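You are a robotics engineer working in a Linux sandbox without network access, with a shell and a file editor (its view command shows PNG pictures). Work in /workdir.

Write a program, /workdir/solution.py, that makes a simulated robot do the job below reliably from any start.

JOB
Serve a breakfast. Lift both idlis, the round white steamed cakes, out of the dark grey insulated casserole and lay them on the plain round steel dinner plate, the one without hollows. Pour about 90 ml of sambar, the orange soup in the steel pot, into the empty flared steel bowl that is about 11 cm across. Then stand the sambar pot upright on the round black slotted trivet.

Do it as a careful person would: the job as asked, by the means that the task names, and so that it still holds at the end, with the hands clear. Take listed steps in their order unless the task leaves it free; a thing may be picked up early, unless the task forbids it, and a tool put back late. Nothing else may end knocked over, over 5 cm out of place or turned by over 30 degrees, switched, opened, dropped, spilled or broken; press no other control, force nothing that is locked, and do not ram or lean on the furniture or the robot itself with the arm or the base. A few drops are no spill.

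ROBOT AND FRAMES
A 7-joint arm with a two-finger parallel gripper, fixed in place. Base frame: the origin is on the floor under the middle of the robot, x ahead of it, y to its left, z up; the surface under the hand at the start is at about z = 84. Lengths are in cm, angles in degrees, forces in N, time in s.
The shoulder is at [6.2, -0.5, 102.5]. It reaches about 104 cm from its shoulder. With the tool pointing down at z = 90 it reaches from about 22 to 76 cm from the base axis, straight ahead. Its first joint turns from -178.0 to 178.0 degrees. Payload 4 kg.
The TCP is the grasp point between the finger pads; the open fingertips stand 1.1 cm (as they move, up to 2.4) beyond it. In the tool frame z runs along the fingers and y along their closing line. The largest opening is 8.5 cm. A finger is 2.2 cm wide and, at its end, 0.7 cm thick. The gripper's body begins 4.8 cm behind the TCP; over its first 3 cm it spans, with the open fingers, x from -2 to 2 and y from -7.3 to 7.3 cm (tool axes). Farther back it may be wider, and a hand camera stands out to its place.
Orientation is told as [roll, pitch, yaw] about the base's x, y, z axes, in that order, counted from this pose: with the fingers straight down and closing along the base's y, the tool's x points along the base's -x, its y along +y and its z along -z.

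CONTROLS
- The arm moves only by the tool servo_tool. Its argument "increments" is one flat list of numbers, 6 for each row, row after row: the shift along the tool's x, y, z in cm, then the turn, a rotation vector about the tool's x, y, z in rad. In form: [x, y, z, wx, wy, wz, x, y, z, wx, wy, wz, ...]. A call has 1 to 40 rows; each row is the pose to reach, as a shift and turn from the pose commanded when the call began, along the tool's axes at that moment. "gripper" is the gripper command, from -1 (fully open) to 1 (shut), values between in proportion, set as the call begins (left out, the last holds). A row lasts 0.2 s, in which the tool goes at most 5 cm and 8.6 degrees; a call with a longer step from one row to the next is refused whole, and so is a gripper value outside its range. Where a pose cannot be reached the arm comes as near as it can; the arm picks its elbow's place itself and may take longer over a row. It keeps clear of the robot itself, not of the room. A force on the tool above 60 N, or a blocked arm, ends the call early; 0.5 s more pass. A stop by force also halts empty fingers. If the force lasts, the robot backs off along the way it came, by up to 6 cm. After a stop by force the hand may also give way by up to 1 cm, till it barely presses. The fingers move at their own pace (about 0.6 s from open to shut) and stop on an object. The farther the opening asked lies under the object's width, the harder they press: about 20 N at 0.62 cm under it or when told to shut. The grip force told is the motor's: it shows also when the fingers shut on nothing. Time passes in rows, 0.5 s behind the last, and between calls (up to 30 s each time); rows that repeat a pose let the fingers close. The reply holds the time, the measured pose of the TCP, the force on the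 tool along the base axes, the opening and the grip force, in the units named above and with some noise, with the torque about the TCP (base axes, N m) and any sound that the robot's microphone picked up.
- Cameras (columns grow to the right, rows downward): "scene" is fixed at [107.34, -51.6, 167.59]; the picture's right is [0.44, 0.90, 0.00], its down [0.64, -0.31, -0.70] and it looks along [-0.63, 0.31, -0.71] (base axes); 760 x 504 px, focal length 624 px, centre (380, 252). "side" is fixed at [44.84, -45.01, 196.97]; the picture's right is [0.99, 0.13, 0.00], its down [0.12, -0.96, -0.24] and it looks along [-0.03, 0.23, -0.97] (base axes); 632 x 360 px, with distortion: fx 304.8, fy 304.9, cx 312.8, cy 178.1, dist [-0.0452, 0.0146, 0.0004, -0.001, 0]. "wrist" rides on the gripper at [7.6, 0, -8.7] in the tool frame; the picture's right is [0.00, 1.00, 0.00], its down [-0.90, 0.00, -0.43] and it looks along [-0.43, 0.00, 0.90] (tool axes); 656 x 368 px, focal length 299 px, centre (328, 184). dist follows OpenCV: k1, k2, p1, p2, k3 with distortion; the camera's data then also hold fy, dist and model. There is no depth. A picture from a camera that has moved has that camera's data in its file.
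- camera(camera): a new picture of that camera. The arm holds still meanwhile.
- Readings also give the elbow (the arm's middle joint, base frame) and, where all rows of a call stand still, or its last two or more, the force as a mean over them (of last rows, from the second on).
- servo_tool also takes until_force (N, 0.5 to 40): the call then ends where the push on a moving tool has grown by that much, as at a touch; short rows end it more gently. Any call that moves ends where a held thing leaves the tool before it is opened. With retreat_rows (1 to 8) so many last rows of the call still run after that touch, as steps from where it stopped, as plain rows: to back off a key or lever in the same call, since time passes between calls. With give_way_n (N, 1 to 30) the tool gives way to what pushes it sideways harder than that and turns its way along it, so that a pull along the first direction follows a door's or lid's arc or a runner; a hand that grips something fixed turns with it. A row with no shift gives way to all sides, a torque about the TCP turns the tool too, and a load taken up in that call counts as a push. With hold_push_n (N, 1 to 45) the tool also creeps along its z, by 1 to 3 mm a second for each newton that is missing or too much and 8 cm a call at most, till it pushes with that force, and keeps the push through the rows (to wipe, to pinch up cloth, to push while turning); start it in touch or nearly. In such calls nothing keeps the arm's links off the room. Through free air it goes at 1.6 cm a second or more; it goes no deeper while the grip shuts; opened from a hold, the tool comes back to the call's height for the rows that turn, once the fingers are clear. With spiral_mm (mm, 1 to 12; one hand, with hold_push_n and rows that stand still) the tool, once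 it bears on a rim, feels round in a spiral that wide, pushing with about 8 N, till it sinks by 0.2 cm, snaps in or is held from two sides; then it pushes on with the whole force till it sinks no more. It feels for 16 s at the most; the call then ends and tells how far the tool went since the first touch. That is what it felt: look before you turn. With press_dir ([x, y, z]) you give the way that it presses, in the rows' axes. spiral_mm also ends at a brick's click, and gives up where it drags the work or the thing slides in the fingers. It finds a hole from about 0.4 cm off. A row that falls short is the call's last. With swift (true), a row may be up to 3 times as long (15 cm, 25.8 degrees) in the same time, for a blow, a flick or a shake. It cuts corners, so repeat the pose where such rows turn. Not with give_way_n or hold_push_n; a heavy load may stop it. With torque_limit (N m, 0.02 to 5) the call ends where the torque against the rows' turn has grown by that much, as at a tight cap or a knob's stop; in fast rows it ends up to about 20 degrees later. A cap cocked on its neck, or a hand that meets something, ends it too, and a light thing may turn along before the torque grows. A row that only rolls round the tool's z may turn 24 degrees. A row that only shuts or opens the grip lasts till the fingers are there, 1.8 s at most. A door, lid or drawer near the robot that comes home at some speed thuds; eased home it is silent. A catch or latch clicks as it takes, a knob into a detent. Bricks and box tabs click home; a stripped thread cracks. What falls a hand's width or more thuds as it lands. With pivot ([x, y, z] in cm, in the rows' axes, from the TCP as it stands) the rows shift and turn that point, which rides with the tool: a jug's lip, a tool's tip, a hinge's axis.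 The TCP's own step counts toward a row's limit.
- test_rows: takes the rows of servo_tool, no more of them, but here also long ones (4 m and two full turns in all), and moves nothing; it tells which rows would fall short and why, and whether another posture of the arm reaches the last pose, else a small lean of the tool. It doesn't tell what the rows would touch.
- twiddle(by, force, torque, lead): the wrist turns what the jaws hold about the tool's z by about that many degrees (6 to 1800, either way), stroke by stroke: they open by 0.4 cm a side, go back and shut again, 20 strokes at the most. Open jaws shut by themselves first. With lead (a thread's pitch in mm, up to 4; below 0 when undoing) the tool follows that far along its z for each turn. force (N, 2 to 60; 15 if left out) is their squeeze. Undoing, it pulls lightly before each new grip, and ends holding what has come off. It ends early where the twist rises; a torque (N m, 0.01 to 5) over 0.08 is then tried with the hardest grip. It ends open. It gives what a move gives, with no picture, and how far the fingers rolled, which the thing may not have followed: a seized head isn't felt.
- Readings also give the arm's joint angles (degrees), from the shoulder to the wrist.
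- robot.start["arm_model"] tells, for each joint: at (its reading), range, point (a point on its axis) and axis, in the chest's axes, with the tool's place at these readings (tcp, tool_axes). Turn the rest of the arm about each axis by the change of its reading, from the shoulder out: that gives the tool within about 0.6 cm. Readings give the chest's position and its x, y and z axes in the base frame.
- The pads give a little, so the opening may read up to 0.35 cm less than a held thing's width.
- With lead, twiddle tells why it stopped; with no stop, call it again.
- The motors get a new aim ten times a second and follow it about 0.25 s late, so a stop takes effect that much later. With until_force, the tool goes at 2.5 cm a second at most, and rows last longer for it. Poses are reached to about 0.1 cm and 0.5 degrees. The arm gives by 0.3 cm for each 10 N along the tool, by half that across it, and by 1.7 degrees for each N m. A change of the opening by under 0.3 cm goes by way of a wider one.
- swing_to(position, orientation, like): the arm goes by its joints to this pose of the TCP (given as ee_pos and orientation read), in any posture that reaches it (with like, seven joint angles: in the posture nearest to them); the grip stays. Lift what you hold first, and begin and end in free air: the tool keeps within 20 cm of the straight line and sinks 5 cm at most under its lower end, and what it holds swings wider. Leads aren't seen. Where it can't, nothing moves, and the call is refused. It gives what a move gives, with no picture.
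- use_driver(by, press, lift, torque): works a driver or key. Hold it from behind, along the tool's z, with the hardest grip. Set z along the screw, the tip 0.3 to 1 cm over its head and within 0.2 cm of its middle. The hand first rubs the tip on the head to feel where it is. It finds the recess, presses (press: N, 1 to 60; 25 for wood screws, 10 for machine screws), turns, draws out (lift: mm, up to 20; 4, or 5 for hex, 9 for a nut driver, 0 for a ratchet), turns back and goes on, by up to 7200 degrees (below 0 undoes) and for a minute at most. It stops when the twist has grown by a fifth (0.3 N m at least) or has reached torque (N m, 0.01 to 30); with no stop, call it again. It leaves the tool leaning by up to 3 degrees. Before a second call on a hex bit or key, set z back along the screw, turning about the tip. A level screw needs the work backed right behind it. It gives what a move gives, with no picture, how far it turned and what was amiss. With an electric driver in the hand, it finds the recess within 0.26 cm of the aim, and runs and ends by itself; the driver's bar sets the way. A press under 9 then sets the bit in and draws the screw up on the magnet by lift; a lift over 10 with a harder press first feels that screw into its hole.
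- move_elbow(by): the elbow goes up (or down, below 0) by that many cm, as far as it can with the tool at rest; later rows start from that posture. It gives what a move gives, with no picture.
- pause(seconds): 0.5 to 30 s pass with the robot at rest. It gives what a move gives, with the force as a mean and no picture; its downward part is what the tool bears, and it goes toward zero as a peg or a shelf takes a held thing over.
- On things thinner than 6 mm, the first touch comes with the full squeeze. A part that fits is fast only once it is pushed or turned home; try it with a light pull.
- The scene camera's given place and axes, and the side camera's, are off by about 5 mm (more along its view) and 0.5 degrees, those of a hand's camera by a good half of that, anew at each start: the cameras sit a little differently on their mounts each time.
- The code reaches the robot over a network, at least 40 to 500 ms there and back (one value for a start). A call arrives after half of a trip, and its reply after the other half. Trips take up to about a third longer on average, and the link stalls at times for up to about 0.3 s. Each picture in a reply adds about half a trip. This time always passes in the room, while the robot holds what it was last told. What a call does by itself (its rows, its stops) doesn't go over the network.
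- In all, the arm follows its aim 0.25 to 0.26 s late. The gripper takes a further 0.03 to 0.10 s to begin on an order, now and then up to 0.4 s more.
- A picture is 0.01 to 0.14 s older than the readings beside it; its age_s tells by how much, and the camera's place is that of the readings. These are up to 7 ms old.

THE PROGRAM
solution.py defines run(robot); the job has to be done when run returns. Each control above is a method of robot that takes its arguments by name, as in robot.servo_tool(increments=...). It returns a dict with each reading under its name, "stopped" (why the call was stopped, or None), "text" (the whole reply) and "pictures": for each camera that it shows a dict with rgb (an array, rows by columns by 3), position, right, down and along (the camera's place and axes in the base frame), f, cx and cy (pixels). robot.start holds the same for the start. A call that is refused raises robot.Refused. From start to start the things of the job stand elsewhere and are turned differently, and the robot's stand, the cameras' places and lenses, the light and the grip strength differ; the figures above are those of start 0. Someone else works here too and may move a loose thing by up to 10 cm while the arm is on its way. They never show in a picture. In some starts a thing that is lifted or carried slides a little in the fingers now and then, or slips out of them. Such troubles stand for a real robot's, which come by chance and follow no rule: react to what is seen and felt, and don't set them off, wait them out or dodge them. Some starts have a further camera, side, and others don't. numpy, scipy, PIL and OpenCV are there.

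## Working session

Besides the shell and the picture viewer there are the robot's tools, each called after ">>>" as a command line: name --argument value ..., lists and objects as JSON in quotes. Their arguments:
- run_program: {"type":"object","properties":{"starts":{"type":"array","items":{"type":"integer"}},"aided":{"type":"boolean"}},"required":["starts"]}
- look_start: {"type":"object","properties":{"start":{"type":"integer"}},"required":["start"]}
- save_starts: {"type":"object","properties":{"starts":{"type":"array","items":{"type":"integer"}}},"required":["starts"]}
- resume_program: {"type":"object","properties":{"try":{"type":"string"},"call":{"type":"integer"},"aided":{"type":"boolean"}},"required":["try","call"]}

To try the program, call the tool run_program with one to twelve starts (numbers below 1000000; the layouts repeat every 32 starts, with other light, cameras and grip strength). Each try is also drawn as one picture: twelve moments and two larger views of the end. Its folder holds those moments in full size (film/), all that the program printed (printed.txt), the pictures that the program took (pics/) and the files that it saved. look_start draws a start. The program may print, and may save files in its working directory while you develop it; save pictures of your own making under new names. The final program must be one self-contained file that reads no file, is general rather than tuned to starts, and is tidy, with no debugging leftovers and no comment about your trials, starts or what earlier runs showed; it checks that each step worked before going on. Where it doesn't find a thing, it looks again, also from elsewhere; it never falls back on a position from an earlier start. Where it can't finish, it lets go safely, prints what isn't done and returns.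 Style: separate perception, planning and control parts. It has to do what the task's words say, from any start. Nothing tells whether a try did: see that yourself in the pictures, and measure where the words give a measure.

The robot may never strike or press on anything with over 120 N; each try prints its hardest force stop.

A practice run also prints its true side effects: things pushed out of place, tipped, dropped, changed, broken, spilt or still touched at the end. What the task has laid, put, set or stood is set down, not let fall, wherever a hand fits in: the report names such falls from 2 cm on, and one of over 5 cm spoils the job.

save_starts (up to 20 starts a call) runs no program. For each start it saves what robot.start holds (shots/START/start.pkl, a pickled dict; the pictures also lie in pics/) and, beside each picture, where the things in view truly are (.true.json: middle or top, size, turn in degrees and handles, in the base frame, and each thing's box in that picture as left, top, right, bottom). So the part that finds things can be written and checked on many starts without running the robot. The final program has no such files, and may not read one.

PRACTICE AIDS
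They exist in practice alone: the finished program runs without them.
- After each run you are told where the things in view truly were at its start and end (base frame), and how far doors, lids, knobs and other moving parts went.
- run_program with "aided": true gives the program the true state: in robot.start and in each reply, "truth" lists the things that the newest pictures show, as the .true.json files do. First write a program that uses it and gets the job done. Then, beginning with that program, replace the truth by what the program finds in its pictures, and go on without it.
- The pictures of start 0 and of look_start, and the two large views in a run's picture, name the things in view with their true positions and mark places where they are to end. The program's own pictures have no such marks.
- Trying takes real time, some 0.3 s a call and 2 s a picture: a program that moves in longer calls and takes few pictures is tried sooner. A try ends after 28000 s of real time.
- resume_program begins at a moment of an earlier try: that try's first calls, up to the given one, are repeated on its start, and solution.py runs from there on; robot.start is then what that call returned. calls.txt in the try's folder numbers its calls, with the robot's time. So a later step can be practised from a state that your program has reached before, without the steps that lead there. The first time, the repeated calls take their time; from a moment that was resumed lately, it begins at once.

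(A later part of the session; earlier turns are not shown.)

>>> run_program --starts '[1,2,3,4]' --aided true

```text
start 1: the program ran to its end; ended at 903 s after 304 calls; force stops 0; side effects: none; picture: runs/022_start1/film.png
truly, at the start (base frame, cm): idli middle [65.9, -24.6, 86.5]; steel plate top [37.3, -46.8, 84.1], turned 180.0 degrees; idli middle [65.7, -33.5, 86.5]; sambar pot middle [37.2, 6.9, 89.4], turned 90.0 degrees; flared coffee bowl middle [41.4, 45.3, 86.7], turned 97.0 degrees; trivet top [38.6, -19.1, 85.8], turned 167.0 degrees
truly, at the end (base frame, cm): idli middle [34.9, -43.0, 85.4]; steel plate top [37.3, -46.8, 84.1], turned 180.0 degrees; idli middle [39.5, -50.5, 85.6]; sambar pot middle [39.2, -19.1, 91.2], turned 51.0 degrees; flared coffee bowl middle [41.4, 45.3, 86.7], turned 97.0 degrees; trivet top [38.6, -19.1, 85.8], turned 167.0 degrees; trivet middle [38.6, -19.1, 84.9], turned 167.0 degrees; insulated casserole middle [65.7, -29.1, 89.5], turned -90.0 degrees; steel plate middle [37.3, -46.8, 85.1], turned 180.0 degrees
FAULT drop idli mid
FAULT shift plate
FAULT shift pot
Going on after a disturbance: the pot has moved.
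FAULT shift bowl
Going on after a disturbance: the bowl has moved.
FAULT shift trivet
Going on after a disturbance: the trivet has moved.
The bowl holds 85 ml by weight, 96 ml by its level.
The breakfast is served.
unfired set()

start 2: the program ran to its end; ended at 604 s after 212 calls; force stops 0; side effects: none; picture: runs/022_start2/film.png
truly, at the start (base frame, cm): idli middle [60.9, -19.6, 86.5]; steel plate top [29.6, -44.4, 84.1], turned -104.0 degrees; idli middle [60.7, -28.5, 86.5]; sambar pot middle [37.6, 11.1, 89.4], turned 77.0 degrees; flared coffee bowl middle [55.4, 32.5, 86.7], turned 165.0 degrees; trivet top [25.5, -13.5, 85.8], turned -171.0 degrees; trivet middle [25.5, -13.5, 84.9], turned -171.0 degrees; small idli plate middle [64.6, 2.9, 86.2], turned -90.0 degrees
truly, at the end (base frame, cm): idli middle [31.9, -48.4, 85.6]; steel plate top [29.6, -44.4, 84.1], turned -104.0 degrees; idli middle [27.8, -41.0, 85.6]; sambar pot middle [25.7, -13.7, 91.2], turned 27.0 degrees; flared coffee bowl middle [55.4, 32.5, 86.7], turned 165.0 degrees; trivet top [25.5, -13.5, 85.8], turned -171.0 degrees; trivet middle [25.5, -13.5, 84.9], turned -171.0 degrees; steel plate middle [29.6, -44.4, 85.1], turned -104.0 degrees
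FAULT no side
FAULT drop idli early
FAULT drop pot
Going on after a disturbance: the pot slid in the fingers or met something.
FAULT refuse
#108 servo_tool new_follow<move<move<advance<carry<pour<serve_sambar REFUSED injected
The bowl holds 88 ml by weight, 91 ml by its level.
The breakfast is served.
unfired set()

start 3: the program ran to its end; ended at 681 s after 210 calls; force stops 0; side effects: none; picture: runs/022_start3/film.png
truly, at the start (base frame, cm): idli middle [65.9, -24.6, 86.5]; steel plate top [34.3, -43.1, 84.1], turned 0.0 degrees; idli middle [65.7, -33.5, 86.5]; sambar pot middle [44.5, 4.2, 89.4], turned -82.0 degrees; flared coffee bowl middle [39.9, 29.6, 86.7], turned -19.0 degrees; trivet top [37.9, -18.6, 85.8], turned -172.0 degrees; trivet middle [37.9, -18.6, 84.9], turned -172.0 degrees; steel plate middle [34.3, -43.1, 85.1], turned 0.0 degrees
truly, at the end (base frame, cm): idli middle [41.5, -42.9, 85.9]; steel plate top [32.1, -43.0, 84.1], turned 1.0 degrees; idli middle [34.5, -46.6, 85.6]; sambar pot middle [44.5, 4.2, 89.4], turned -82.0 degrees; flared coffee bowl middle [39.9, 29.6, 86.7], turned -19.0 degrees; trivet top [37.9, -18.6, 85.8], turned -172.0 degrees; steel plate middle [32.1, -43.0, 85.1], turned 1.0 degrees; trivet middle [37.9, -18.6, 84.9], turned -172.0 degrees
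FAULT forget
FAULT drop idli late
Stopping: an idli is missing from the plate.
Not done: laying both idlis on the plate; pouring about 90 ml of sambar; standing the pot on the trivet.
unfired {'slide pot'}

start 4: the program ran to its end; ended at 643 s after 228 calls; force stops 0; side effects: trivet was pushed out of place; picture: runs/022_start4/film.png
truly, at the start (base frame, cm): idli middle [70.9, -24.6, 86.5]; steel plate top [38.8, -45.7, 84.1], turned 10.0 degrees; idli middle [70.7, -33.5, 86.5]; sambar pot middle [47.3, 7.9, 89.4], turned 40.0 degrees; flared coffee bowl middle [57.6, 33.2, 86.7], turned 47.0 degrees; trivet top [39.8, -18.8, 85.8], turned 173.0 degrees; trivet middle [39.8, -18.8, 84.9], turned 173.0 degrees; small idli plate middle [74.6, -2.1, 86.2], turned -90.0 degrees
truly, at the end (base frame, cm): idli middle [41.3, -49.3, 85.6]; steel plate top [38.8, -45.7, 84.1], turned 10.0 degrees; idli middle [36.3, -42.0, 85.6]; sambar pot middle [37.1, -24.8, 91.2], turned -24.0 degrees; flared coffee bowl middle [56.8, 34.5, 86.7], turned 46.0 degrees; trivet top [36.6, -24.5, 85.8], turned 174.0 degrees; trivet middle [36.6, -24.5, 84.9], turned 174.0 degrees; steel plate middle [38.8, -45.7, 85.1], turned 10.0 degrees
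FAULT no side
FAULT shift casserole
FAULT shift bowl late
   TRUTH MOVED flared coffee bowlc [57.6, 33.2, 86.7] [56.9, 34.3, 86.7]
FAULT drop pot late
   TRUTH MOVED trivett [39.8, -18.8, 85.8] [37.5, -22.3, 85.8]
   TRUTH MOVED trivetc [39.8, -18.8, 84.9] [37.5, -22.3, 84.9]
Going on after a disturbance: the pot slid in the fingers or met something.
   TRUTH MOVED trivett [37.5, -22.3, 85.8] [36.6, -24.6, 87.0]
   TRUTH MOVED trivetc [37.5, -22.3, 84.9] [36.6, -24.5, 86.1]
Going on after a disturbance: the pot slid in the fingers or met something.
The bowl holds 94 ml by weight, 95 ml by its level.
The breakfast is served.
unfired set()
```

```bash
cd /workdir; ls; ls runs | tail -20; wc -l src/*.py; cat dev/build.sh
```

```text
__pycache__
dev
pics
runs
shots
solution.py
src
start0
020_start13
020_start7
020_start8
020_start9
021_start14
021_start15
021_start16
021_start17
021_start18
021_start19
021_start20
021_start21
021_start24
021_start25
021_start26
021_start27
022_start1
022_start2
022_start3
022_start4
  125 src/0_head.py
  282 src/1_perception.py
  209 src/2_planning.py
  464 src/3_control.py
   55 src/4_task.py
 1135 total
#!/bin/bash
cd /workdir; cat src/[0-9]_*.py > dev/sol.py
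if [ "$1" = dev ]; then cat dev/sol.py dev/hook.py > solution.py; else grep -v '# DEV$' dev/sol.py > solution.py; fi
python3 -m py_compile solution.py
```

```bash
cd /workdir; cat src/0_head.py src/1_perception.py
```

```text
"""Serve a breakfast: two idlis onto the plate, 90 ml of sambar into the bowl, the pot onto the trivet.

The file has four parts: perception (pictures in, places out), planning (geometry only),
control (talks to the robot) and the job itself. Units are cm, degrees, N, ml and s.
"""
from contextlib import suppress
from dataclasses import dataclass

import cv2
import numpy as np
from scipy.ndimage import gaussian_filter1d
from scipy.spatial.transform import Rotation

UP = np.array([0.0, 0.0, 1.0])
COUNTER_Z = 84.0
COUNTER_AREA = ((8.0, -85.0), (95.0, 80.0))     # corners of the area that is searched
SERVING_ML = 90.0
SAMBAR_N_PER_ML = 0.01
ML_PER_DEGREE = 24.0        # what the pot gives for each degree of tilt, once it runs
WEIGHING_NOISE = 0.16       # of the mean force over one second


@dataclass(frozen=True)
class Shape:
    """A round thing. Heights count from what it stands on."""
    radius: float
    height: float
    rings: tuple = ()       # its visible edges as (radius, height)
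    floor: float = 0.0      # the height at which things lie in it or on it
    hollow: float = 0.0     # the radius within which the hand may go down to that floor


SHAPES = {
    "pot": Shape(9.7, 10.9, ((9.7, 10.85), (8.4, 10.5))),
    "trivet": Shape(9.0, 1.8, ((8.95, 1.8), (8.2, 1.8)), floor=1.8),
    "casserole": Shape(14.4, 11.0, ((14.1, 10.6), (13.1, 9.7)), floor=1.15, hollow=12.4),
    "plate": Shape(12.7, 2.2, ((12.7, 2.2), (12.15, 2.2), (10.9, 0.3)), floor=0.1, hollow=10.6),
    "mould": Shape(11.1, 4.4, ((11.0, 2.0),)),
    "wide bowl": Shape(8.3, 6.4, ((8.2, 6.3),)),
    "bowl": Shape(5.6, 5.5, ((5.6, 5.5), (4.68, 5.1))),
}
POT, BOWL, PLATE, CASSEROLE, TRIVET = (SHAPES[kind] for kind in ("pot", "bowl", "plate", "casserole", "trivet"))
POT_WALL_RADIUS = 8.45
BOWL_INNER_RADIUS = 4.6
BOWL_LEVELS = ((0.0, 275.0), (0.53, 5.0))       # volumes, and the heights at which they wet the wall
IDLI_RADIUS = 3.65
IDLI_THICKNESS = 2.6
IDLI_WEIGHT = 0.4
IDLI_COUNT = 2

SHOULDER = np.array([6.0, 0.0, 102.5])
TOOL_DOWN = np.diag([-1.0, 1.0, -1.0])          # the tool's axes at orientation [0, 0, 0]
CAMERA_PLACE = np.array([7.6, 0.0, -8.7])       # the hand camera in the tool frame
CAMERA_PITCH = 25.5
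MAX_OPENING = 8.5


class Unfinished(Exception):
    """A step can't be done; the message says why."""


class Disturbed(Exception):
    """A thing has slipped or moved, so the step has to begin again."""


def turn(axis, degrees):
    return Rotation.from_rotvec(np.radians(degrees) * np.asarray(axis) / np.linalg.norm(axis)).as_matrix()


def heading(degrees):
    """The level unit vector that points in this direction."""
    return np.array([np.cos(np.radians(degrees)), np.sin(np.radians(degrees)), 0.0])


def bearing(vector):
    return float(np.degrees(np.arctan2(vector[1], vector[0])))


def wrap(degrees):
    return (degrees + 180.0) % 360.0 - 180.0


def above(xy, height):
    """The point at this height over the counter."""
    return np.array([xy[0], xy[1], COUNTER_Z + height])


def gap(a, b):
    """The level distance between two points."""
    return float(np.hypot(a[0] - b[0], a[1] - b[1]))


def circle(radius, z, degrees):
    angle = np.radians(degrees)
    return np.stack([radius * np.cos(angle), radius * np.sin(angle), np.full(len(angle), z)], -1)


@dataclass(frozen=True)
class Pose:
    p: np.ndarray
    R: np.ndarray

    def __matmul__(self, other):
        return Pose(self.p + self.R @ other.p, self.R @ other.R)

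    def inverse(self):
        return Pose(-self.R.T @ self.p, self.R.T)

    def place(self, points):
        return np.asarray(points) @ self.R.T + self.p

    def shifted(self, by):
        return Pose(self.p + by, self.R)

    def distance_to(self, other):
        """In cm, with 2 degrees counting as 1 cm."""
        angle = np.degrees(Rotation.from_matrix(self.R.T @ other.R).magnitude())
        return float(np.hypot(np.linalg.norm(other.p - self.p), angle / 2))

    @property
    def tilt(self):
        """The angle between this frame's z and the vertical."""
        return float(np.degrees(np.arccos(min(1.0, abs(self.R[2, 2])))))


# ----------------------------------------------------------------------------------------------
# Perception
# ----------------------------------------------------------------------------------------------

class Picture:
    """A camera's picture, freed of lens distortion."""

    def __init__(self, data):
        self.eye = np.array(data["position"], float)
        self.focal = data["f"]
        lens = np.array([[data["f"], 0.0, data["cx"] - 0.5],
                         [0.0, data.get("fy", data["f"]), data["cy"] - 0.5], [0.0, 0.0, 1.0]])
        self.rgb = np.ascontiguousarray(data["rgb"], np.float32)
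        if data.get("dist") is not None:
            self.rgb = cv2.undistort(self.rgb, lens, np.array(data["dist"], float))
        self.matrix = lens @ np.array([data["right"], data["down"], data["along"]], float)
        self.typical = np.median(self.rgb[::4, ::4].reshape(-1, 3), axis=0) + 10.0
        logs = cv2.GaussianBlur(np.log(self.rgb + 10.0), (0, 0), 0.8)
        self.brightness = logs.mean(-1)
        self.redness = logs[..., 0] - logs[..., 2]

    def project(self, points):
        """Pixel places (column, row) of points in the base frame."""
        rays = (points - self.eye) @ self.matrix.T
        return rays[..., :2] / np.maximum(rays[..., 2:], 1e-3)

    def shows(self, pixels):
        return ((pixels > 2) & (pixels < np.array(self.rgb.shape[1::-1]) - 3)).all(-1)

    def contrast(self, field, curves, reach):
        """Along closed curves (curve, point, xyz): the field's value `reach` pixels inside less that
        outside, and the length in pixels that each point stands for (0 out of the picture)."""
        pixels = self.project(curves).astype(np.float32)
        along = (np.roll(pixels, -1, 1) - np.roll(pixels, 1, 1)) / 2
        length = np.linalg.norm(along, axis=-1) + 1e-6
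        inward = along[..., ::-1] * np.float32([reach, -reach]) / length[..., None]
        inner, outer = (cv2.remap(field, side, None, cv2.INTER_LINEAR, borderMode=cv2.BORDER_REPLICATE)
                        for side in (pixels + inward, pixels - inward))
        return inner - outer, length * self.shows(pixels)


@dataclass(frozen=True)
class Layer:
    """What a picture shows of one level plane, on a top view's grid."""
    rgb: np.ndarray
    seen: np.ndarray
    slope: np.ndarray       # the gradient of log brightness, as a complex number
    edge: np.ndarray        # its doubled angle, with a length that saturates at 1


class TopView:
    """A picture redrawn from straight above, so that level circles are circles of true size."""

    def __init__(self, picture, low, high):
        self.picture = picture
        self.origin = np.array(low, float)
        distance = np.linalg.norm(above((self.origin + high) / 2, 4.0) - picture.eye)
        self.step = float(np.clip(distance / picture.focal, 0.08, 0.3))
        self.x, self.y = np.meshgrid(np.arange(low[0], high[0], self.step),
                                     np.arange(low[1], high[1], self.step), indexing="ij")
        self.layers = {}

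    def layer(self, height):
        if height not in self.layers:
            rays = self.picture.matrix @ np.column_stack([
                [0.0, self.step, 0.0], [self.step, 0.0, 0.0], above(self.origin, height) - self.picture.eye])
            size, flags = self.x.shape[::-1], cv2.INTER_LINEAR | cv2.WARP_INVERSE_MAP
            rgb = cv2.warpPerspective(self.picture.rgb, rays, size, flags=flags, borderMode=cv2.BORDER_REPLICATE)
            frame = np.pad(np.ones(np.array(self.picture.rgb.shape[:2]) - 6, np.float32), 3)
            rows, columns = np.ogrid[:size[1], :size[0]]
            ahead = rays[2, 0] * columns + rays[2, 1] * rows + rays[2, 2] > 1.0
            seen = cv2.warpPerspective(frame, rays, size, flags=flags) * ahead
            grey = cv2.GaussianBlur(np.log(cv2.cvtColor(rgb, cv2.COLOR_RGB2GRAY) + 20.0), (0, 0), 0.9)
            slope = seen * (cv2.Sobel(grey, cv2.CV_32F, 0, 1) + 1j * cv2.Sobel(grey, cv2.CV_32F, 1, 0)) / 8
            self.layers[height] = Layer(rgb, seen, slope, slope ** 2 / (np.abs(slope) ** 2 + 0.02 ** 2))
        return self.layers[height]

    def match_ring(self, field, radius, harmonic, width=0.0):
        """For each centre, how well the field's directions follow a circle around it (-1 to 1)."""
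        width = max(width, 0.8 * self.step)
        half = int((radius + 3 * width) / self.step)
        offsets = self.step * np.add.outer(np.arange(-half, half + 1), 1j * np.arange(-half, half + 1))
        weight = np.exp(-0.5 * ((np.abs(offsets) - radius) / width) ** 2)
        kernel = weight / weight.sum() * np.exp(1j * harmonic * np.angle(offsets))
        return sum(cv2.filter2D(part(field).astype(np.float32), -1, part(kernel).astype(np.float32),
                                borderType=cv2.BORDER_CONSTANT) for part in (np.real, np.imag))

    def peaks(self, score, least):
        """The local maxima of a score map as (score, xy), best first."""
        span = np.ones((int(2.5 / self.step),) * 2, np.uint8)
        cells = np.argwhere((score >= least) & (score == cv2.dilate(score, span)))
        found = [(float(score[i, j]), np.array([self.x[i, j], self.y[i, j]])) for i, j in cells]
        return sorted(found, key=lambda peak: -peak[0])

    def inside(self, xy, radius, height):
        """The colours, gradients and edges that are seen within a disc."""
        layer = self.layer(height)
        disc = ((self.x - xy[0]) ** 2 + (self.y - xy[1]) ** 2 < radius ** 2) & (layer.seen > 0.99)
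        return layer.rgb[disc] + 10.0, layer.slope[disc], layer.edge[disc]


def looks_like(kind, view, xy, base):
    """Whether what lies within the ring at xy has this kind's colour and texture."""
    radius, height = SHAPES[kind].rings[-1]
    rgb, slope, edge = view.inside(xy, 0.85 * radius, base + height)
    if len(rgb) < 30:
        return False
    typical = view.picture.typical
    orange = np.mean(rgb[:, 0] / rgb[:, 2] > 1.5 * min(typical[0] / typical[2], 1.3))
    busy = np.mean(np.abs(slope) > 0.03)
    if kind == "pot":
        return orange > 0.4
    if kind == "trivet":
        return abs(edge.mean()) > 0.4
    if kind == "plate":
        return orange < 0.2 and busy < 0.2 and rgb.mean() > 1.2 * typical.mean()
    if kind == "mould":
        return orange < 0.2 and busy > 0.22
    return True


def find_in_view(kind, view, others, least, base=0.0):
    """The best (score, xy) for a kind that stands at this height clear of the others, or None."""
    shape = SHAPES[kind]
    score = np.mean([view.match_ring(view.layer(base + height).edge, radius, 2)
                     for radius, height in shape.rings], 0)
    for value, xy in view.peaks(score, least)[:20]:
        apart = all(gap(xy, place) > shape.radius + SHAPES[other].radius - 5.0
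                    for other, place in others.items() if other != kind)
        if apart and looks_like(kind, view, xy, base):
            return value, xy
    return None


def find_near(kind, picture, guess, within, least, base=0.0):
    """The best (score, xy) for a kind close to a guess, or None."""
    reach = within + SHAPES[kind].radius + 1.0
    found = find_in_view(kind, TopView(picture, guess - reach, guess + reach), {}, least, base)
    return found if found and gap(found[1], guess) <= within else None


def survey(pictures, known):
    """The places of the round things that these pictures show, none of them on top of a known one."""
    views = [TopView(picture, *COUNTER_AREA) for picture in pictures]
    things = {}
    for kind, shape in SHAPES.items():
        least = 0.42 if len(shape.rings) > 1 else 0.6
        found = [hit for hit in (find_in_view(kind, view, {**known, **things}, least) for view in views) if hit]
        if found:
            things[kind] = max(found, key=lambda hit: hit[0])[1]
    return things


def climb(score, trials, reaches):
    """The best (score, parameters): each round draws new trials around the best of the last."""
    random = np.random.default_rng(0)
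    for reach in reaches:
        values = score(trials, reach)
        best = trials[np.argsort(-values)[:20]]
        trials = np.vstack([best, random.multivariate_normal(best[:6].mean(0), 2 * np.cov(best.T), 300)])
    return float(values.max()), best[0]


def fit_idli(picture, xy, height):
    """The (score, xy) of the oval outline that fits best near xy."""
    unit = circle(1.0, 0.0, np.arange(0, 360, 5))
    cos, sin = unit[:, 0], unit[:, 1]
    pixel = np.linalg.norm(above(xy, height) - picture.eye) / picture.focal

    def score(trials, reach):
        radii = IDLI_RADIUS + trials[:, 2:] @ np.array([np.ones(len(unit)), cos ** 2 - sin ** 2, 2 * cos * sin])
        curves = radii[..., None] * unit + above(xy, height) + np.pad(trials[:, :2], ((0, 0), (0, 1)))[:, None]
        brighter, length = picture.contrast(picture.brightness, curves, max(reach / pixel, 1.2))
        creamier, _ = picture.contrast(picture.redness, curves, max(reach / pixel, 1.2))
        brighter, creamier = brighter / 0.1 * (length > 0), creamier / 0.04 * (length > 0)
        edge = np.tanh(np.abs(brighter) + np.maximum(creamier, 0.0)).mean(1)
        one_sided = np.maximum(np.tanh(brighter).mean(1), np.tanh(creamier).mean(1))
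        return 0.65 * edge + 0.35 * one_sided - 0.3 * (trials[:, 2:] ** 2).sum(1)

    trials = np.random.default_rng(0).normal(0.0, [0.4, 0.4, 0.2, 0.15, 0.15], (600, 5))
    value, best = climb(score, trials, (0.3, 0.25, 0.2, 0.17, 0.17, 0.17))
    return value, xy + best[:2]


def find_idlis(picture, centre, within, floor, least=0.72):
    """The places of the idlis that lie within a disc on a floor at this height, the clearest first."""
    reach, height = within + IDLI_RADIUS + 1.0, floor + IDLI_THICKNESS / 2
    view = TopView(picture, centre - reach, centre + reach)
    layer = view.layer(height)
    outline = view.match_ring(layer.edge, IDLI_RADIUS, 2, 0.2)
    one_sided = np.abs(view.match_ring(layer.slope / (np.abs(layer.slope) + 0.02), IDLI_RADIUS, 1, 0.2))
    rough = [xy for _, xy in view.peaks(outline + 0.5 * one_sided, 0.12) if gap(xy, centre) < within]
    idlis = []
    for value, xy in sorted((fit_idli(picture, xy, height) for xy in rough[:8]), key=lambda fit: -fit[0]):
        if value > least and all(gap(xy, other) > 1.5 * IDLI_RADIUS for other in idlis):
            idlis.append(xy)
    return idlis


def soup_in_bowl(picture, xy):
    """The volume of soup in the bowl at xy, from how deep under the rim it meets the far wall."""
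    rgb = TopView(picture, xy - 4.0, xy + 4.0).inside(xy, 3.5, BOWL.height)[0]
    if len(rgb) == 0 or np.median(rgb[:, 0] / rgb[:, 2]) < 1.5:
        return 0.0
    unit = circle(1.0, 0.0, np.arange(0, 360, 3))

    def edge(field, curves, reach):
        return np.tanh(picture.contrast(field, curves, reach)[0] / 0.4)

    def rim_score(shifts, reach):
        outer, inner = (radius * unit + above(xy, height) + shifts[:, None] for radius, height in BOWL.rings)
        return (np.abs(edge(picture.brightness, outer, reach)) + edge(picture.redness, inner, reach)).mean(1)

    trials = np.random.default_rng(0).normal(0.0, [0.25, 0.25, 0.5], (500, 3))
    _, shift = climb(rim_score, trials, (3, 2, 1.5, 1, 1, 1, 1))
    volumes = np.arange(5.0, 225.0)
    levels = np.interp(volumes, *BOWL_LEVELS)
    curves = BOWL_INNER_RADIUS * unit + above(xy, 0.0) + shift + levels[:, None, None] * UP
    far = unit @ heading(bearing(above(xy, 0.0) - picture.eye)) > 0.3
    return float(volumes[np.argmax(edge(picture.brightness, curves, 1.0)[:, far].mean(1))])


def slipped_by(slips):
    """The pot's shifts and turns for rows of (slide down, shift, swing, sag, twist) about the pinch."""
    pinch = np.array([-POT_WALL_RADIUS, 0.0, POT.height - 3.0])
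    turns = Rotation.from_rotvec(np.radians(slips[:, 2:])).as_matrix()
    return pinch - turns @ pinch + np.outer(slips[:, 1], [1.0, 0.0, 0.0]) - np.outer(slips[:, 0], UP), turns


def fit_held_pot(picture, expected, offset, last_slide):
    """The (score, slip) that lays the pot's flange best on the hand camera's picture.

    The slip counts from the expected pose, less the camera's own offset; a long way from the last slide has to
    show clearly."""
    def flange(slips, reach):
        shifts, turns = slipped_by(slips + offset)
        total = 0.0
        for ring, inner in zip(POT.rings, (False, True)):
            curves = expected.place(circle(*ring, np.arange(0, 360, 3)) @ turns.transpose(0, 2, 1) + shifts[:, None])
            step, length = picture.contrast(picture.redness if inner else picture.brightness, curves, reach)
            edge = np.tanh(step / 0.3) if inner else 0.6 * np.tanh(np.abs(step) / 0.15)
            total = total + ((edge - 0.2) * np.minimum(length, 20.0)).sum(1)
        return total

    def likely(slides_down):
        """The mean and the spread of the other four numbers: a pot that slides far also sags."""
        sag = np.interp(slides_down, [0.0, 1.5, 4.0], [0.0, 2.0, 12.0])[:, None]
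        return sag * [0.0, 0.0, 1.0, 0.0], [0.25, 2.0, 1.5, 3.0] + sag * [0.04, 0.5, 0.7, 0.3]

    def score(slips, reach):
        mean, spread = likely(slips[:, 0])
        return flange(slips, reach) - 3.0 * (((slips[:, 1:] - mean) / spread) ** 2).sum(1)

    random, fits = np.random.default_rng(0), []
    for slide in (max(last_slide, 0.0), last_slide + 0.8, 2.5, 4.5):
        down = random.normal(slide, 0.3 + 0.15 * slide, 800)
        trials = np.column_stack([down, random.normal(*likely(down))])
        fits.append(climb(score, trials, (12, 9, 7, 5, 4, 3, 2.5, 2, 2, 2, 2)))
    return max(fits, key=lambda fit: fit[0] - 15.0 * abs(fit[1][0] - last_slide))


class PourGauge:
    """How much soup has left the pot, as a belief over amounts that tipping and weighing refine.

    An amount below zero tells how far the soup still is from the lip."""

    AMOUNTS = np.arange(-600.0, 400.0)

    def __init__(self):
        self.belief = (self.AMOUNTS < 0.0).astype(float)

    def tipped(self, degrees):
        gain = ML_PER_DEGREE * degrees
        self.belief = gaussian_filter1d(np.interp(self.AMOUNTS - gain, self.AMOUNTS, self.belief), 1.5 + 0.3 * gain)

    def weighed(self, loss, seconds):
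        misfit = (np.maximum(self.AMOUNTS, 0.0) * SAMBAR_N_PER_ML - loss) / WEIGHING_NOISE
        self.belief = (self.belief / self.belief.sum() + 1e-6) * np.exp(-0.5 * seconds * misfit ** 2) + 1e-30

    @property
    def poured(self):
        return float(np.average(np.maximum(self.AMOUNTS, 0.0), weights=self.belief))
```

```bash
cd /workdir; cat src/2_planning.py; cat src/4_task.py
```

```text
# ----------------------------------------------------------------------------------------------
# Planning
# ----------------------------------------------------------------------------------------------

WRIST_BEHIND_TCP = 31.0
WRIST_RANGE = (33.0, 72.3)      # comfortable distances of the wrist from the shoulder
ROW_TIME = 0.2
TRAVEL_HEIGHT = 16.0            # a TCP height at which the hand and an idli clear all vessels
IDLI_GRIP_HEIGHT = 2.3          # the TCP over the floor that the idli lies on
STEEP_VIEW = (22.0, 15.0, 8.0, 0.0, 30.0, 38.0, 46.0)
SLANTED_VIEW = (-5.0, 0.0, 52.0, 46.0)
OTHER_SIDES = ((0.0, SLANTED_VIEW), (-60.0, SLANTED_VIEW), (0.0, SLANTED_VIEW[::-1]), (60.0, SLANTED_VIEW))
POT_GRIP_DEPTH = 4.1
POT_GRIP_LEAN = 11.0            # the pads take the wall at this angle, so that the pot hangs level
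POT_CLEARANCE = 2.5
LIP_BEFORE_CENTRE = ((0.0, 35.0), (6.2, 2.0))       # tilts, and how far the lip stays from the bowl's centre

OPEN_HAND = np.array([(x, side * y, z) for side in (-1, 1) for x, y, z in (
    (-1.1, 4.3, 1.1), (1.1, 4.3, 1.1), (-1.1, 5.6, 0.5), (1.1, 5.6, 0.5), (-2.0, 7.3, -3.0), (2.0, 7.3, -3.0),
    (-2.0, 7.3, -7.0), (2.0, 7.3, -7.0), (10.5, 2.5, -7.0), (8.0, 2.5, -6.5), (-6.0, 2.5, -8.0))])
POT_HULL = np.vstack([np.zeros((1, 3))] + [circle(radius, z, np.arange(0, 360, 10)) for radius, z in (
    (POT_WALL_RADIUS, 0.0), (POT_WALL_RADIUS, 3.5), (POT_WALL_RADIUS, 7.0), (POT.radius, POT.height))])


def azimuth(point):
    return bearing(point[:2] - SHOULDER[:2])


def hand_pose(point, spin=0.0, pitch=0.0):
    """Fingers down. With no spin the camera is on the outer side; pitch tips the fingers toward it."""
    return Pose(point, turn(UP, azimuth(point) + 180.0 + spin) @ TOOL_DOWN @ turn([0, 1, 0], pitch))


def in_reach(pose):
    return WRIST_RANGE[0] <= np.linalg.norm(pose.place([0.0, 0.0, -WRIST_BEHIND_TCP]) - SHOULDER) <= WRIST_RANGE[1]


def stretched(pose):
    """The pose with the fingers leaned outward as far as it takes to reach it."""
    leaned = (Pose(pose.p, turn(heading(azimuth(pose.p) + 90.0), -lean) @ pose.R) for lean in range(30))
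    return next((candidate for candidate in leaned if in_reach(candidate)), pose)


def coordinates(pose):
    """Radius, azimuth, height, spin and lean vector: straight lines in these keep the joints in range."""
    _, _, z, w = Rotation.from_matrix(pose.R @ TOOL_DOWN).as_quat()
    yaw = 2 * np.degrees(np.arctan2(z, w))
    lean = Rotation.from_matrix(TOOL_DOWN @ turn(UP, -yaw) @ pose.R).as_rotvec()
    return np.array([gap(pose.p, SHOULDER), azimuth(pose.p), pose.p[2],
                     wrap(yaw - azimuth(pose.p) - 180.0), *np.degrees(lean)])


def from_coordinates(values):
    radius, angle, z, spin = values[:4]
    point = SHOULDER + radius * heading(angle) + (z - SHOULDER[2]) * UP
    return Pose(point, hand_pose(point, spin).R @ Rotation.from_rotvec(np.radians(values[4:])).as_matrix())


def path(start, end, speed):
    """Rows from one pose to another, eased in and out; speed is in cm/s, with 2 degrees counting as 1 cm."""
    first = coordinates(start)
    change = coordinates(end) - first
    shift = np.linalg.norm([change[0], change[2], np.radians(change[1]) * (first[0] + max(change[0], 0.0))])
    angle = np.hypot(change[1] + change[3], np.linalg.norm(change[4:]))
    count = max(int(np.ceil(max(shift, angle / 2) / speed / ROW_TIME)), 3)
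    shares = np.arange(1, count + 1) / count
    return [from_coordinates(first + change * share ** 2 * (3 - 2 * share)) for share in shares]


def viewpoint(target, distance, spin=0.0, pitches=STEEP_VIEW):
    """A tool pose from which the hand camera looks at the target, with the first pitch that the arm allows."""
    sight = np.array([-np.sin(np.radians(CAMERA_PITCH)), 0.0, np.cos(np.radians(CAMERA_PITCH))])
    for pitch in pitches:
        axes = hand_pose(target, spin, pitch).R
        pose = Pose(target - axes @ (CAMERA_PLACE + distance * sight), axes)
        if in_reach(pose) and gap(pose.place([0.0, 0.0, -WRIST_BEHIND_TCP]), SHOULDER) > 18.0:
            break
    return Pose(np.array([*pose.p[:2], max(pose.p[2], COUNTER_Z + TRAVEL_HEIGHT)]), pose.R)


def clearance(points, obstacles):
    """The least distance of the points from upright cylinders or rings, given as (xy, shape)."""
    least = np.inf
    for xy, shape in obstacles:
        radii = np.linalg.norm(points[:, :2] - xy, axis=1)
        beside = np.maximum(radii - shape.radius, shape.hollow - radii)
        least = min(least, np.maximum(beside, points[:, 2] - COUNTER_Z - shape.height).min())
    return least


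def floor_at(xy, places):
    """The height of what a thing at xy lies on."""
    return max([SHAPES[kind].floor for kind, place in places.items() if gap(xy, place) < SHAPES[kind].radius],
               default=0.0)


def raised(pose, height):
    """The tool pose straight over this one with the TCP at that height."""
    return stretched(Pose(above(pose.p, height), pose.R))


def drawn_back(pose):
    """The tool pose drawn back along the fingers, till they are clear of the pot."""
    return pose.shifted(-10.0 * pose.R[:, 2])


def idli_hand_pose(xy, places, other_idlis):
    """The pose in which the open hand stands around an idli at xy with the most room, or None."""
    floor = floor_at(xy, places)
    obstacles = [(place, SHAPES[kind]) for kind, place in places.items() if kind != "trivet"]
    obstacles += [(place, Shape(IDLI_RADIUS + 0.1, floor + IDLI_THICKNESS)) for place in other_idlis]
    options = []
    for spin in range(-130, 131, 10):
        for pitch in (0, 3, 6, 9, 12, 16, 20, -5, -10, -15):
            pose = hand_pose(above(xy, floor + IDLI_GRIP_HEIGHT), spin, pitch)
            if in_reach(pose):
                way = (pose, raised(pose, floor + 6.0), raised(pose, floor + 10.0))
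                room = clearance(np.vstack([step.place(OPEN_HAND) for step in way]), obstacles)
                options.append((min(room, 1.2) - 0.03 * abs(pitch) - 0.002 * abs(spin), room, pose))
    _, room, pose = max(options, key=lambda option: option[0], default=(0, -np.inf, None))
    return pose if room > -0.3 else None


def spot_on_plate(plate, taken):
    """Where the next idli goes: beside the plate's centre, opposite to one that lies there."""
    if not taken:
        return plate + 4.3 * heading(azimuth(plate))[:2]
    out = np.clip(2 * IDLI_RADIUS + 1.0 - gap(plate, taken[0]), 4.0, PLATE.hollow - IDLI_RADIUS - 0.3)
    return plate + out * heading(bearing(plate - taken[0]))[:2]


def standing_pot(xy, facing, base):
    """A pot's pose: its origin is the middle of its underside, its x runs from the hand to the lip."""
    return Pose(above(xy, base), turn(UP, facing))


def pot_grip():
    """The pot's pose in the tool frame, with its wall deep between the pads."""
    axes = turn([0, 1, 0], -POT_GRIP_LEAN) @ turn(UP, 90.0) @ TOOL_DOWN
    return Pose(np.array([-8.9, 0.0, POT.height - 0.3]) + POT_GRIP_DEPTH * axes[:, 2], axes).inverse()


def standing_facing(xy, base, places, liked):
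    """The facing, near the one liked, at which the hand has room at a pot that stands at xy, or None."""
    obstacles = [(place, SHAPES[kind]) for kind, place in places.items() if kind not in ("pot", "trivet", "plate")]
    options = []
    for facing in azimuth(xy) + np.arange(10.0, 171.0, 10.0):
        hand = standing_pot(xy, facing, base) @ pot_grip().inverse()
        if in_reach(hand) and in_reach(drawn_back(hand)):
            room = clearance(hand.place(OPEN_HAND), obstacles)
            options.append((min(room, 1.5) - 0.005 * abs(wrap(facing - liked)), facing))
    return max(options, default=(0, None))[1]


def hovering(pot, places):
    """The pot's pose moved up or down, till it just clears the counter and the things under it."""
    points = pot.place(POT_HULL)
    ground = np.zeros(len(points))
    for kind, xy in places.items():
        if kind != "pot":
            over = np.linalg.norm(points[:, :2] - xy, axis=1) < SHAPES[kind].radius + 1.2
            ground[over] = np.maximum(ground[over], SHAPES[kind].height)
    return pot.shifted(np.max(COUNTER_Z + ground + POT_CLEARANCE - points[:, 2]) * UP)


def carrying_leg(pot, xy, facing, places, length=12.0):
    """The pot's poses for the next stretch of the way to xy, and whether that stretch is the last."""
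    here = bearing(pot.R[:, 0])
    swing = wrap(facing - azimuth(xy) - 90.0) - wrap(here - azimuth(pot.p) - 90.0) + azimuth(xy) - azimuth(pot.p)
    share = 1.0 / max(np.ceil(gap(pot.p, xy) / length), np.ceil(abs(swing) / 35.0), 1.0)
    steps = [standing_pot(pot.p[:2] + (xy - pot.p[:2]) * t, here + swing * t, 0.0) for t in np.linspace(0, share, 9)]
    lift = max(hovering(step, places).p[2] for step in steps) - COUNTER_Z
    poses = [steps[-1].shifted(lift * UP)]
    if pot.p[2] < COUNTER_Z + lift - 0.5:
        poses.insert(0, steps[0].shifted(lift * UP))
    return poses, share == 1.0


def free_spot(xy, toward, places):
    """The first place on the way from xy toward a known free one at which the pot can stand."""
    for share in np.linspace(0.0, 1.0, 30):
        spot = xy + (toward - xy) * share
        if all(gap(spot, place) > SHAPES[kind].radius + POT.radius for kind, place in places.items() if kind != "pot"):
            break
    return spot


def pouring_pose(places, facing, tilt):
    """The pot's pose at this tilt: low over the counter, its wall clear of the bowl, its lip over it."""
    lip = np.array([POT.radius, 0.0, POT.height])
    axes = turn(UP, facing) @ turn([0, 1, 0], tilt)
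    aim = above(places["bowl"], 0.0) - np.interp(tilt, *LIP_BEFORE_CENTRE) * heading(facing)
    pot = hovering(Pose(aim - axes @ lip, axes), {kind: xy for kind, xy in places.items() if kind != "bowl"})
    return pot.shifted(max(COUNTER_Z + BOWL.height + 2.3 - pot.place(lip)[2], 0.0) * UP)


def pouring_facings(places):
    """The directions in which the arm may pour, the best first: low, near the pot and across the arm."""
    options = []
    for offset in range(50, 141, 5):
        facing = azimuth(places["bowl"]) + offset
        pots = [pouring_pose(places, facing, tilt) for tilt in (0, 20, 40, 58)]
        if all(in_reach(pot @ pot_grip().inverse()) for pot in pots):
            lifts = [pot.place(POT_HULL)[:, 2].min() - COUNTER_Z - POT_CLEARANCE for pot in pots]
            options.append((lifts[0] + 3 * lifts[-1] + 0.1 * gap(pots[0].p, places["pot"])
                            + 0.05 * abs(offset - 85), facing))
    return [facing for _, facing in sorted(options)]


# ----------------------------------------------------------------------------------------------
# The job
# ----------------------------------------------------------------------------------------------

def serve_sambar(counter, pot, to_do):
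    """Pours the serving and stands the pot on the trivet; after a disturbance it looks and goes on."""
    places = counter.places
    counter.overlook((counter.place_of("pot") + counter.place_of("bowl")) / 2 + [8.0, 0.0])
    counter.look_at("trivet")
    for _ in range(12):
        seen = counter.soup_served()
        if pot.served is None or abs(seen - pot.served) > 25.0:
            pot.served = seen
        short = pot.served < SERVING_ML - 12.0
        to_do["pouring about 90 ml of sambar"] = abs(pot.served - SERVING_ML) > 20.0
        counter.spot("trivet", counter.look_at("pot"))
        if not short and gap(places["pot"], places["trivet"]) < 3.0:
            print(f"The bowl holds {pot.served:.0f} ml by weight, {seen:.0f} ml by its level.")
            return
        try:
            facings = pouring_facings(places) if short else [azimuth(places["bowl"]) + 90.0]
            if not facings:
                raise Unfinished("the bowl is out of reach")
            pot.pick_up(facings[0] - azimuth(places["bowl"]) + azimuth(places["pot"]))
            if short:
                pot.pour(facings)
            pot.stand_on_trivet()
        except Disturbed as trouble:
            print(f"Going on after a disturbance: {trouble}.")
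            pot.put_down()
    raise Unfinished("it was disturbed too often")


def run(robot):
    arm = Arm(robot)
    counter = Counter(arm)
    idlis, pot = IdliServer(arm, counter), PotHandler(arm, counter)
    to_do = {"laying both idlis on the plate": True, "pouring about 90 ml of sambar": True,
             "standing the pot on the trivet": True}
    try:
        arm.swing(hand_pose(above(SHOULDER[:2] + 45.0 * heading(-30.0)[:2], 32.0)))
        idlis.serve()
        to_do["laying both idlis on the plate"] = False
        serve_sambar(counter, pot, to_do)
        to_do["standing the pot on the trivet"] = False
    except (Unfinished, robot.Refused) as reason:
        print(f"Stopping: {reason}.")
    with suppress(robot.Refused):
        pot.put_down()
        idlis.put_down()
        arm.rise(2 * TRAVEL_HEIGHT)
    left = [step for step, undone in to_do.items() if undone]
    print(f"Not done: {'; '.join(left)}." if left else "The breakfast is served.")
```

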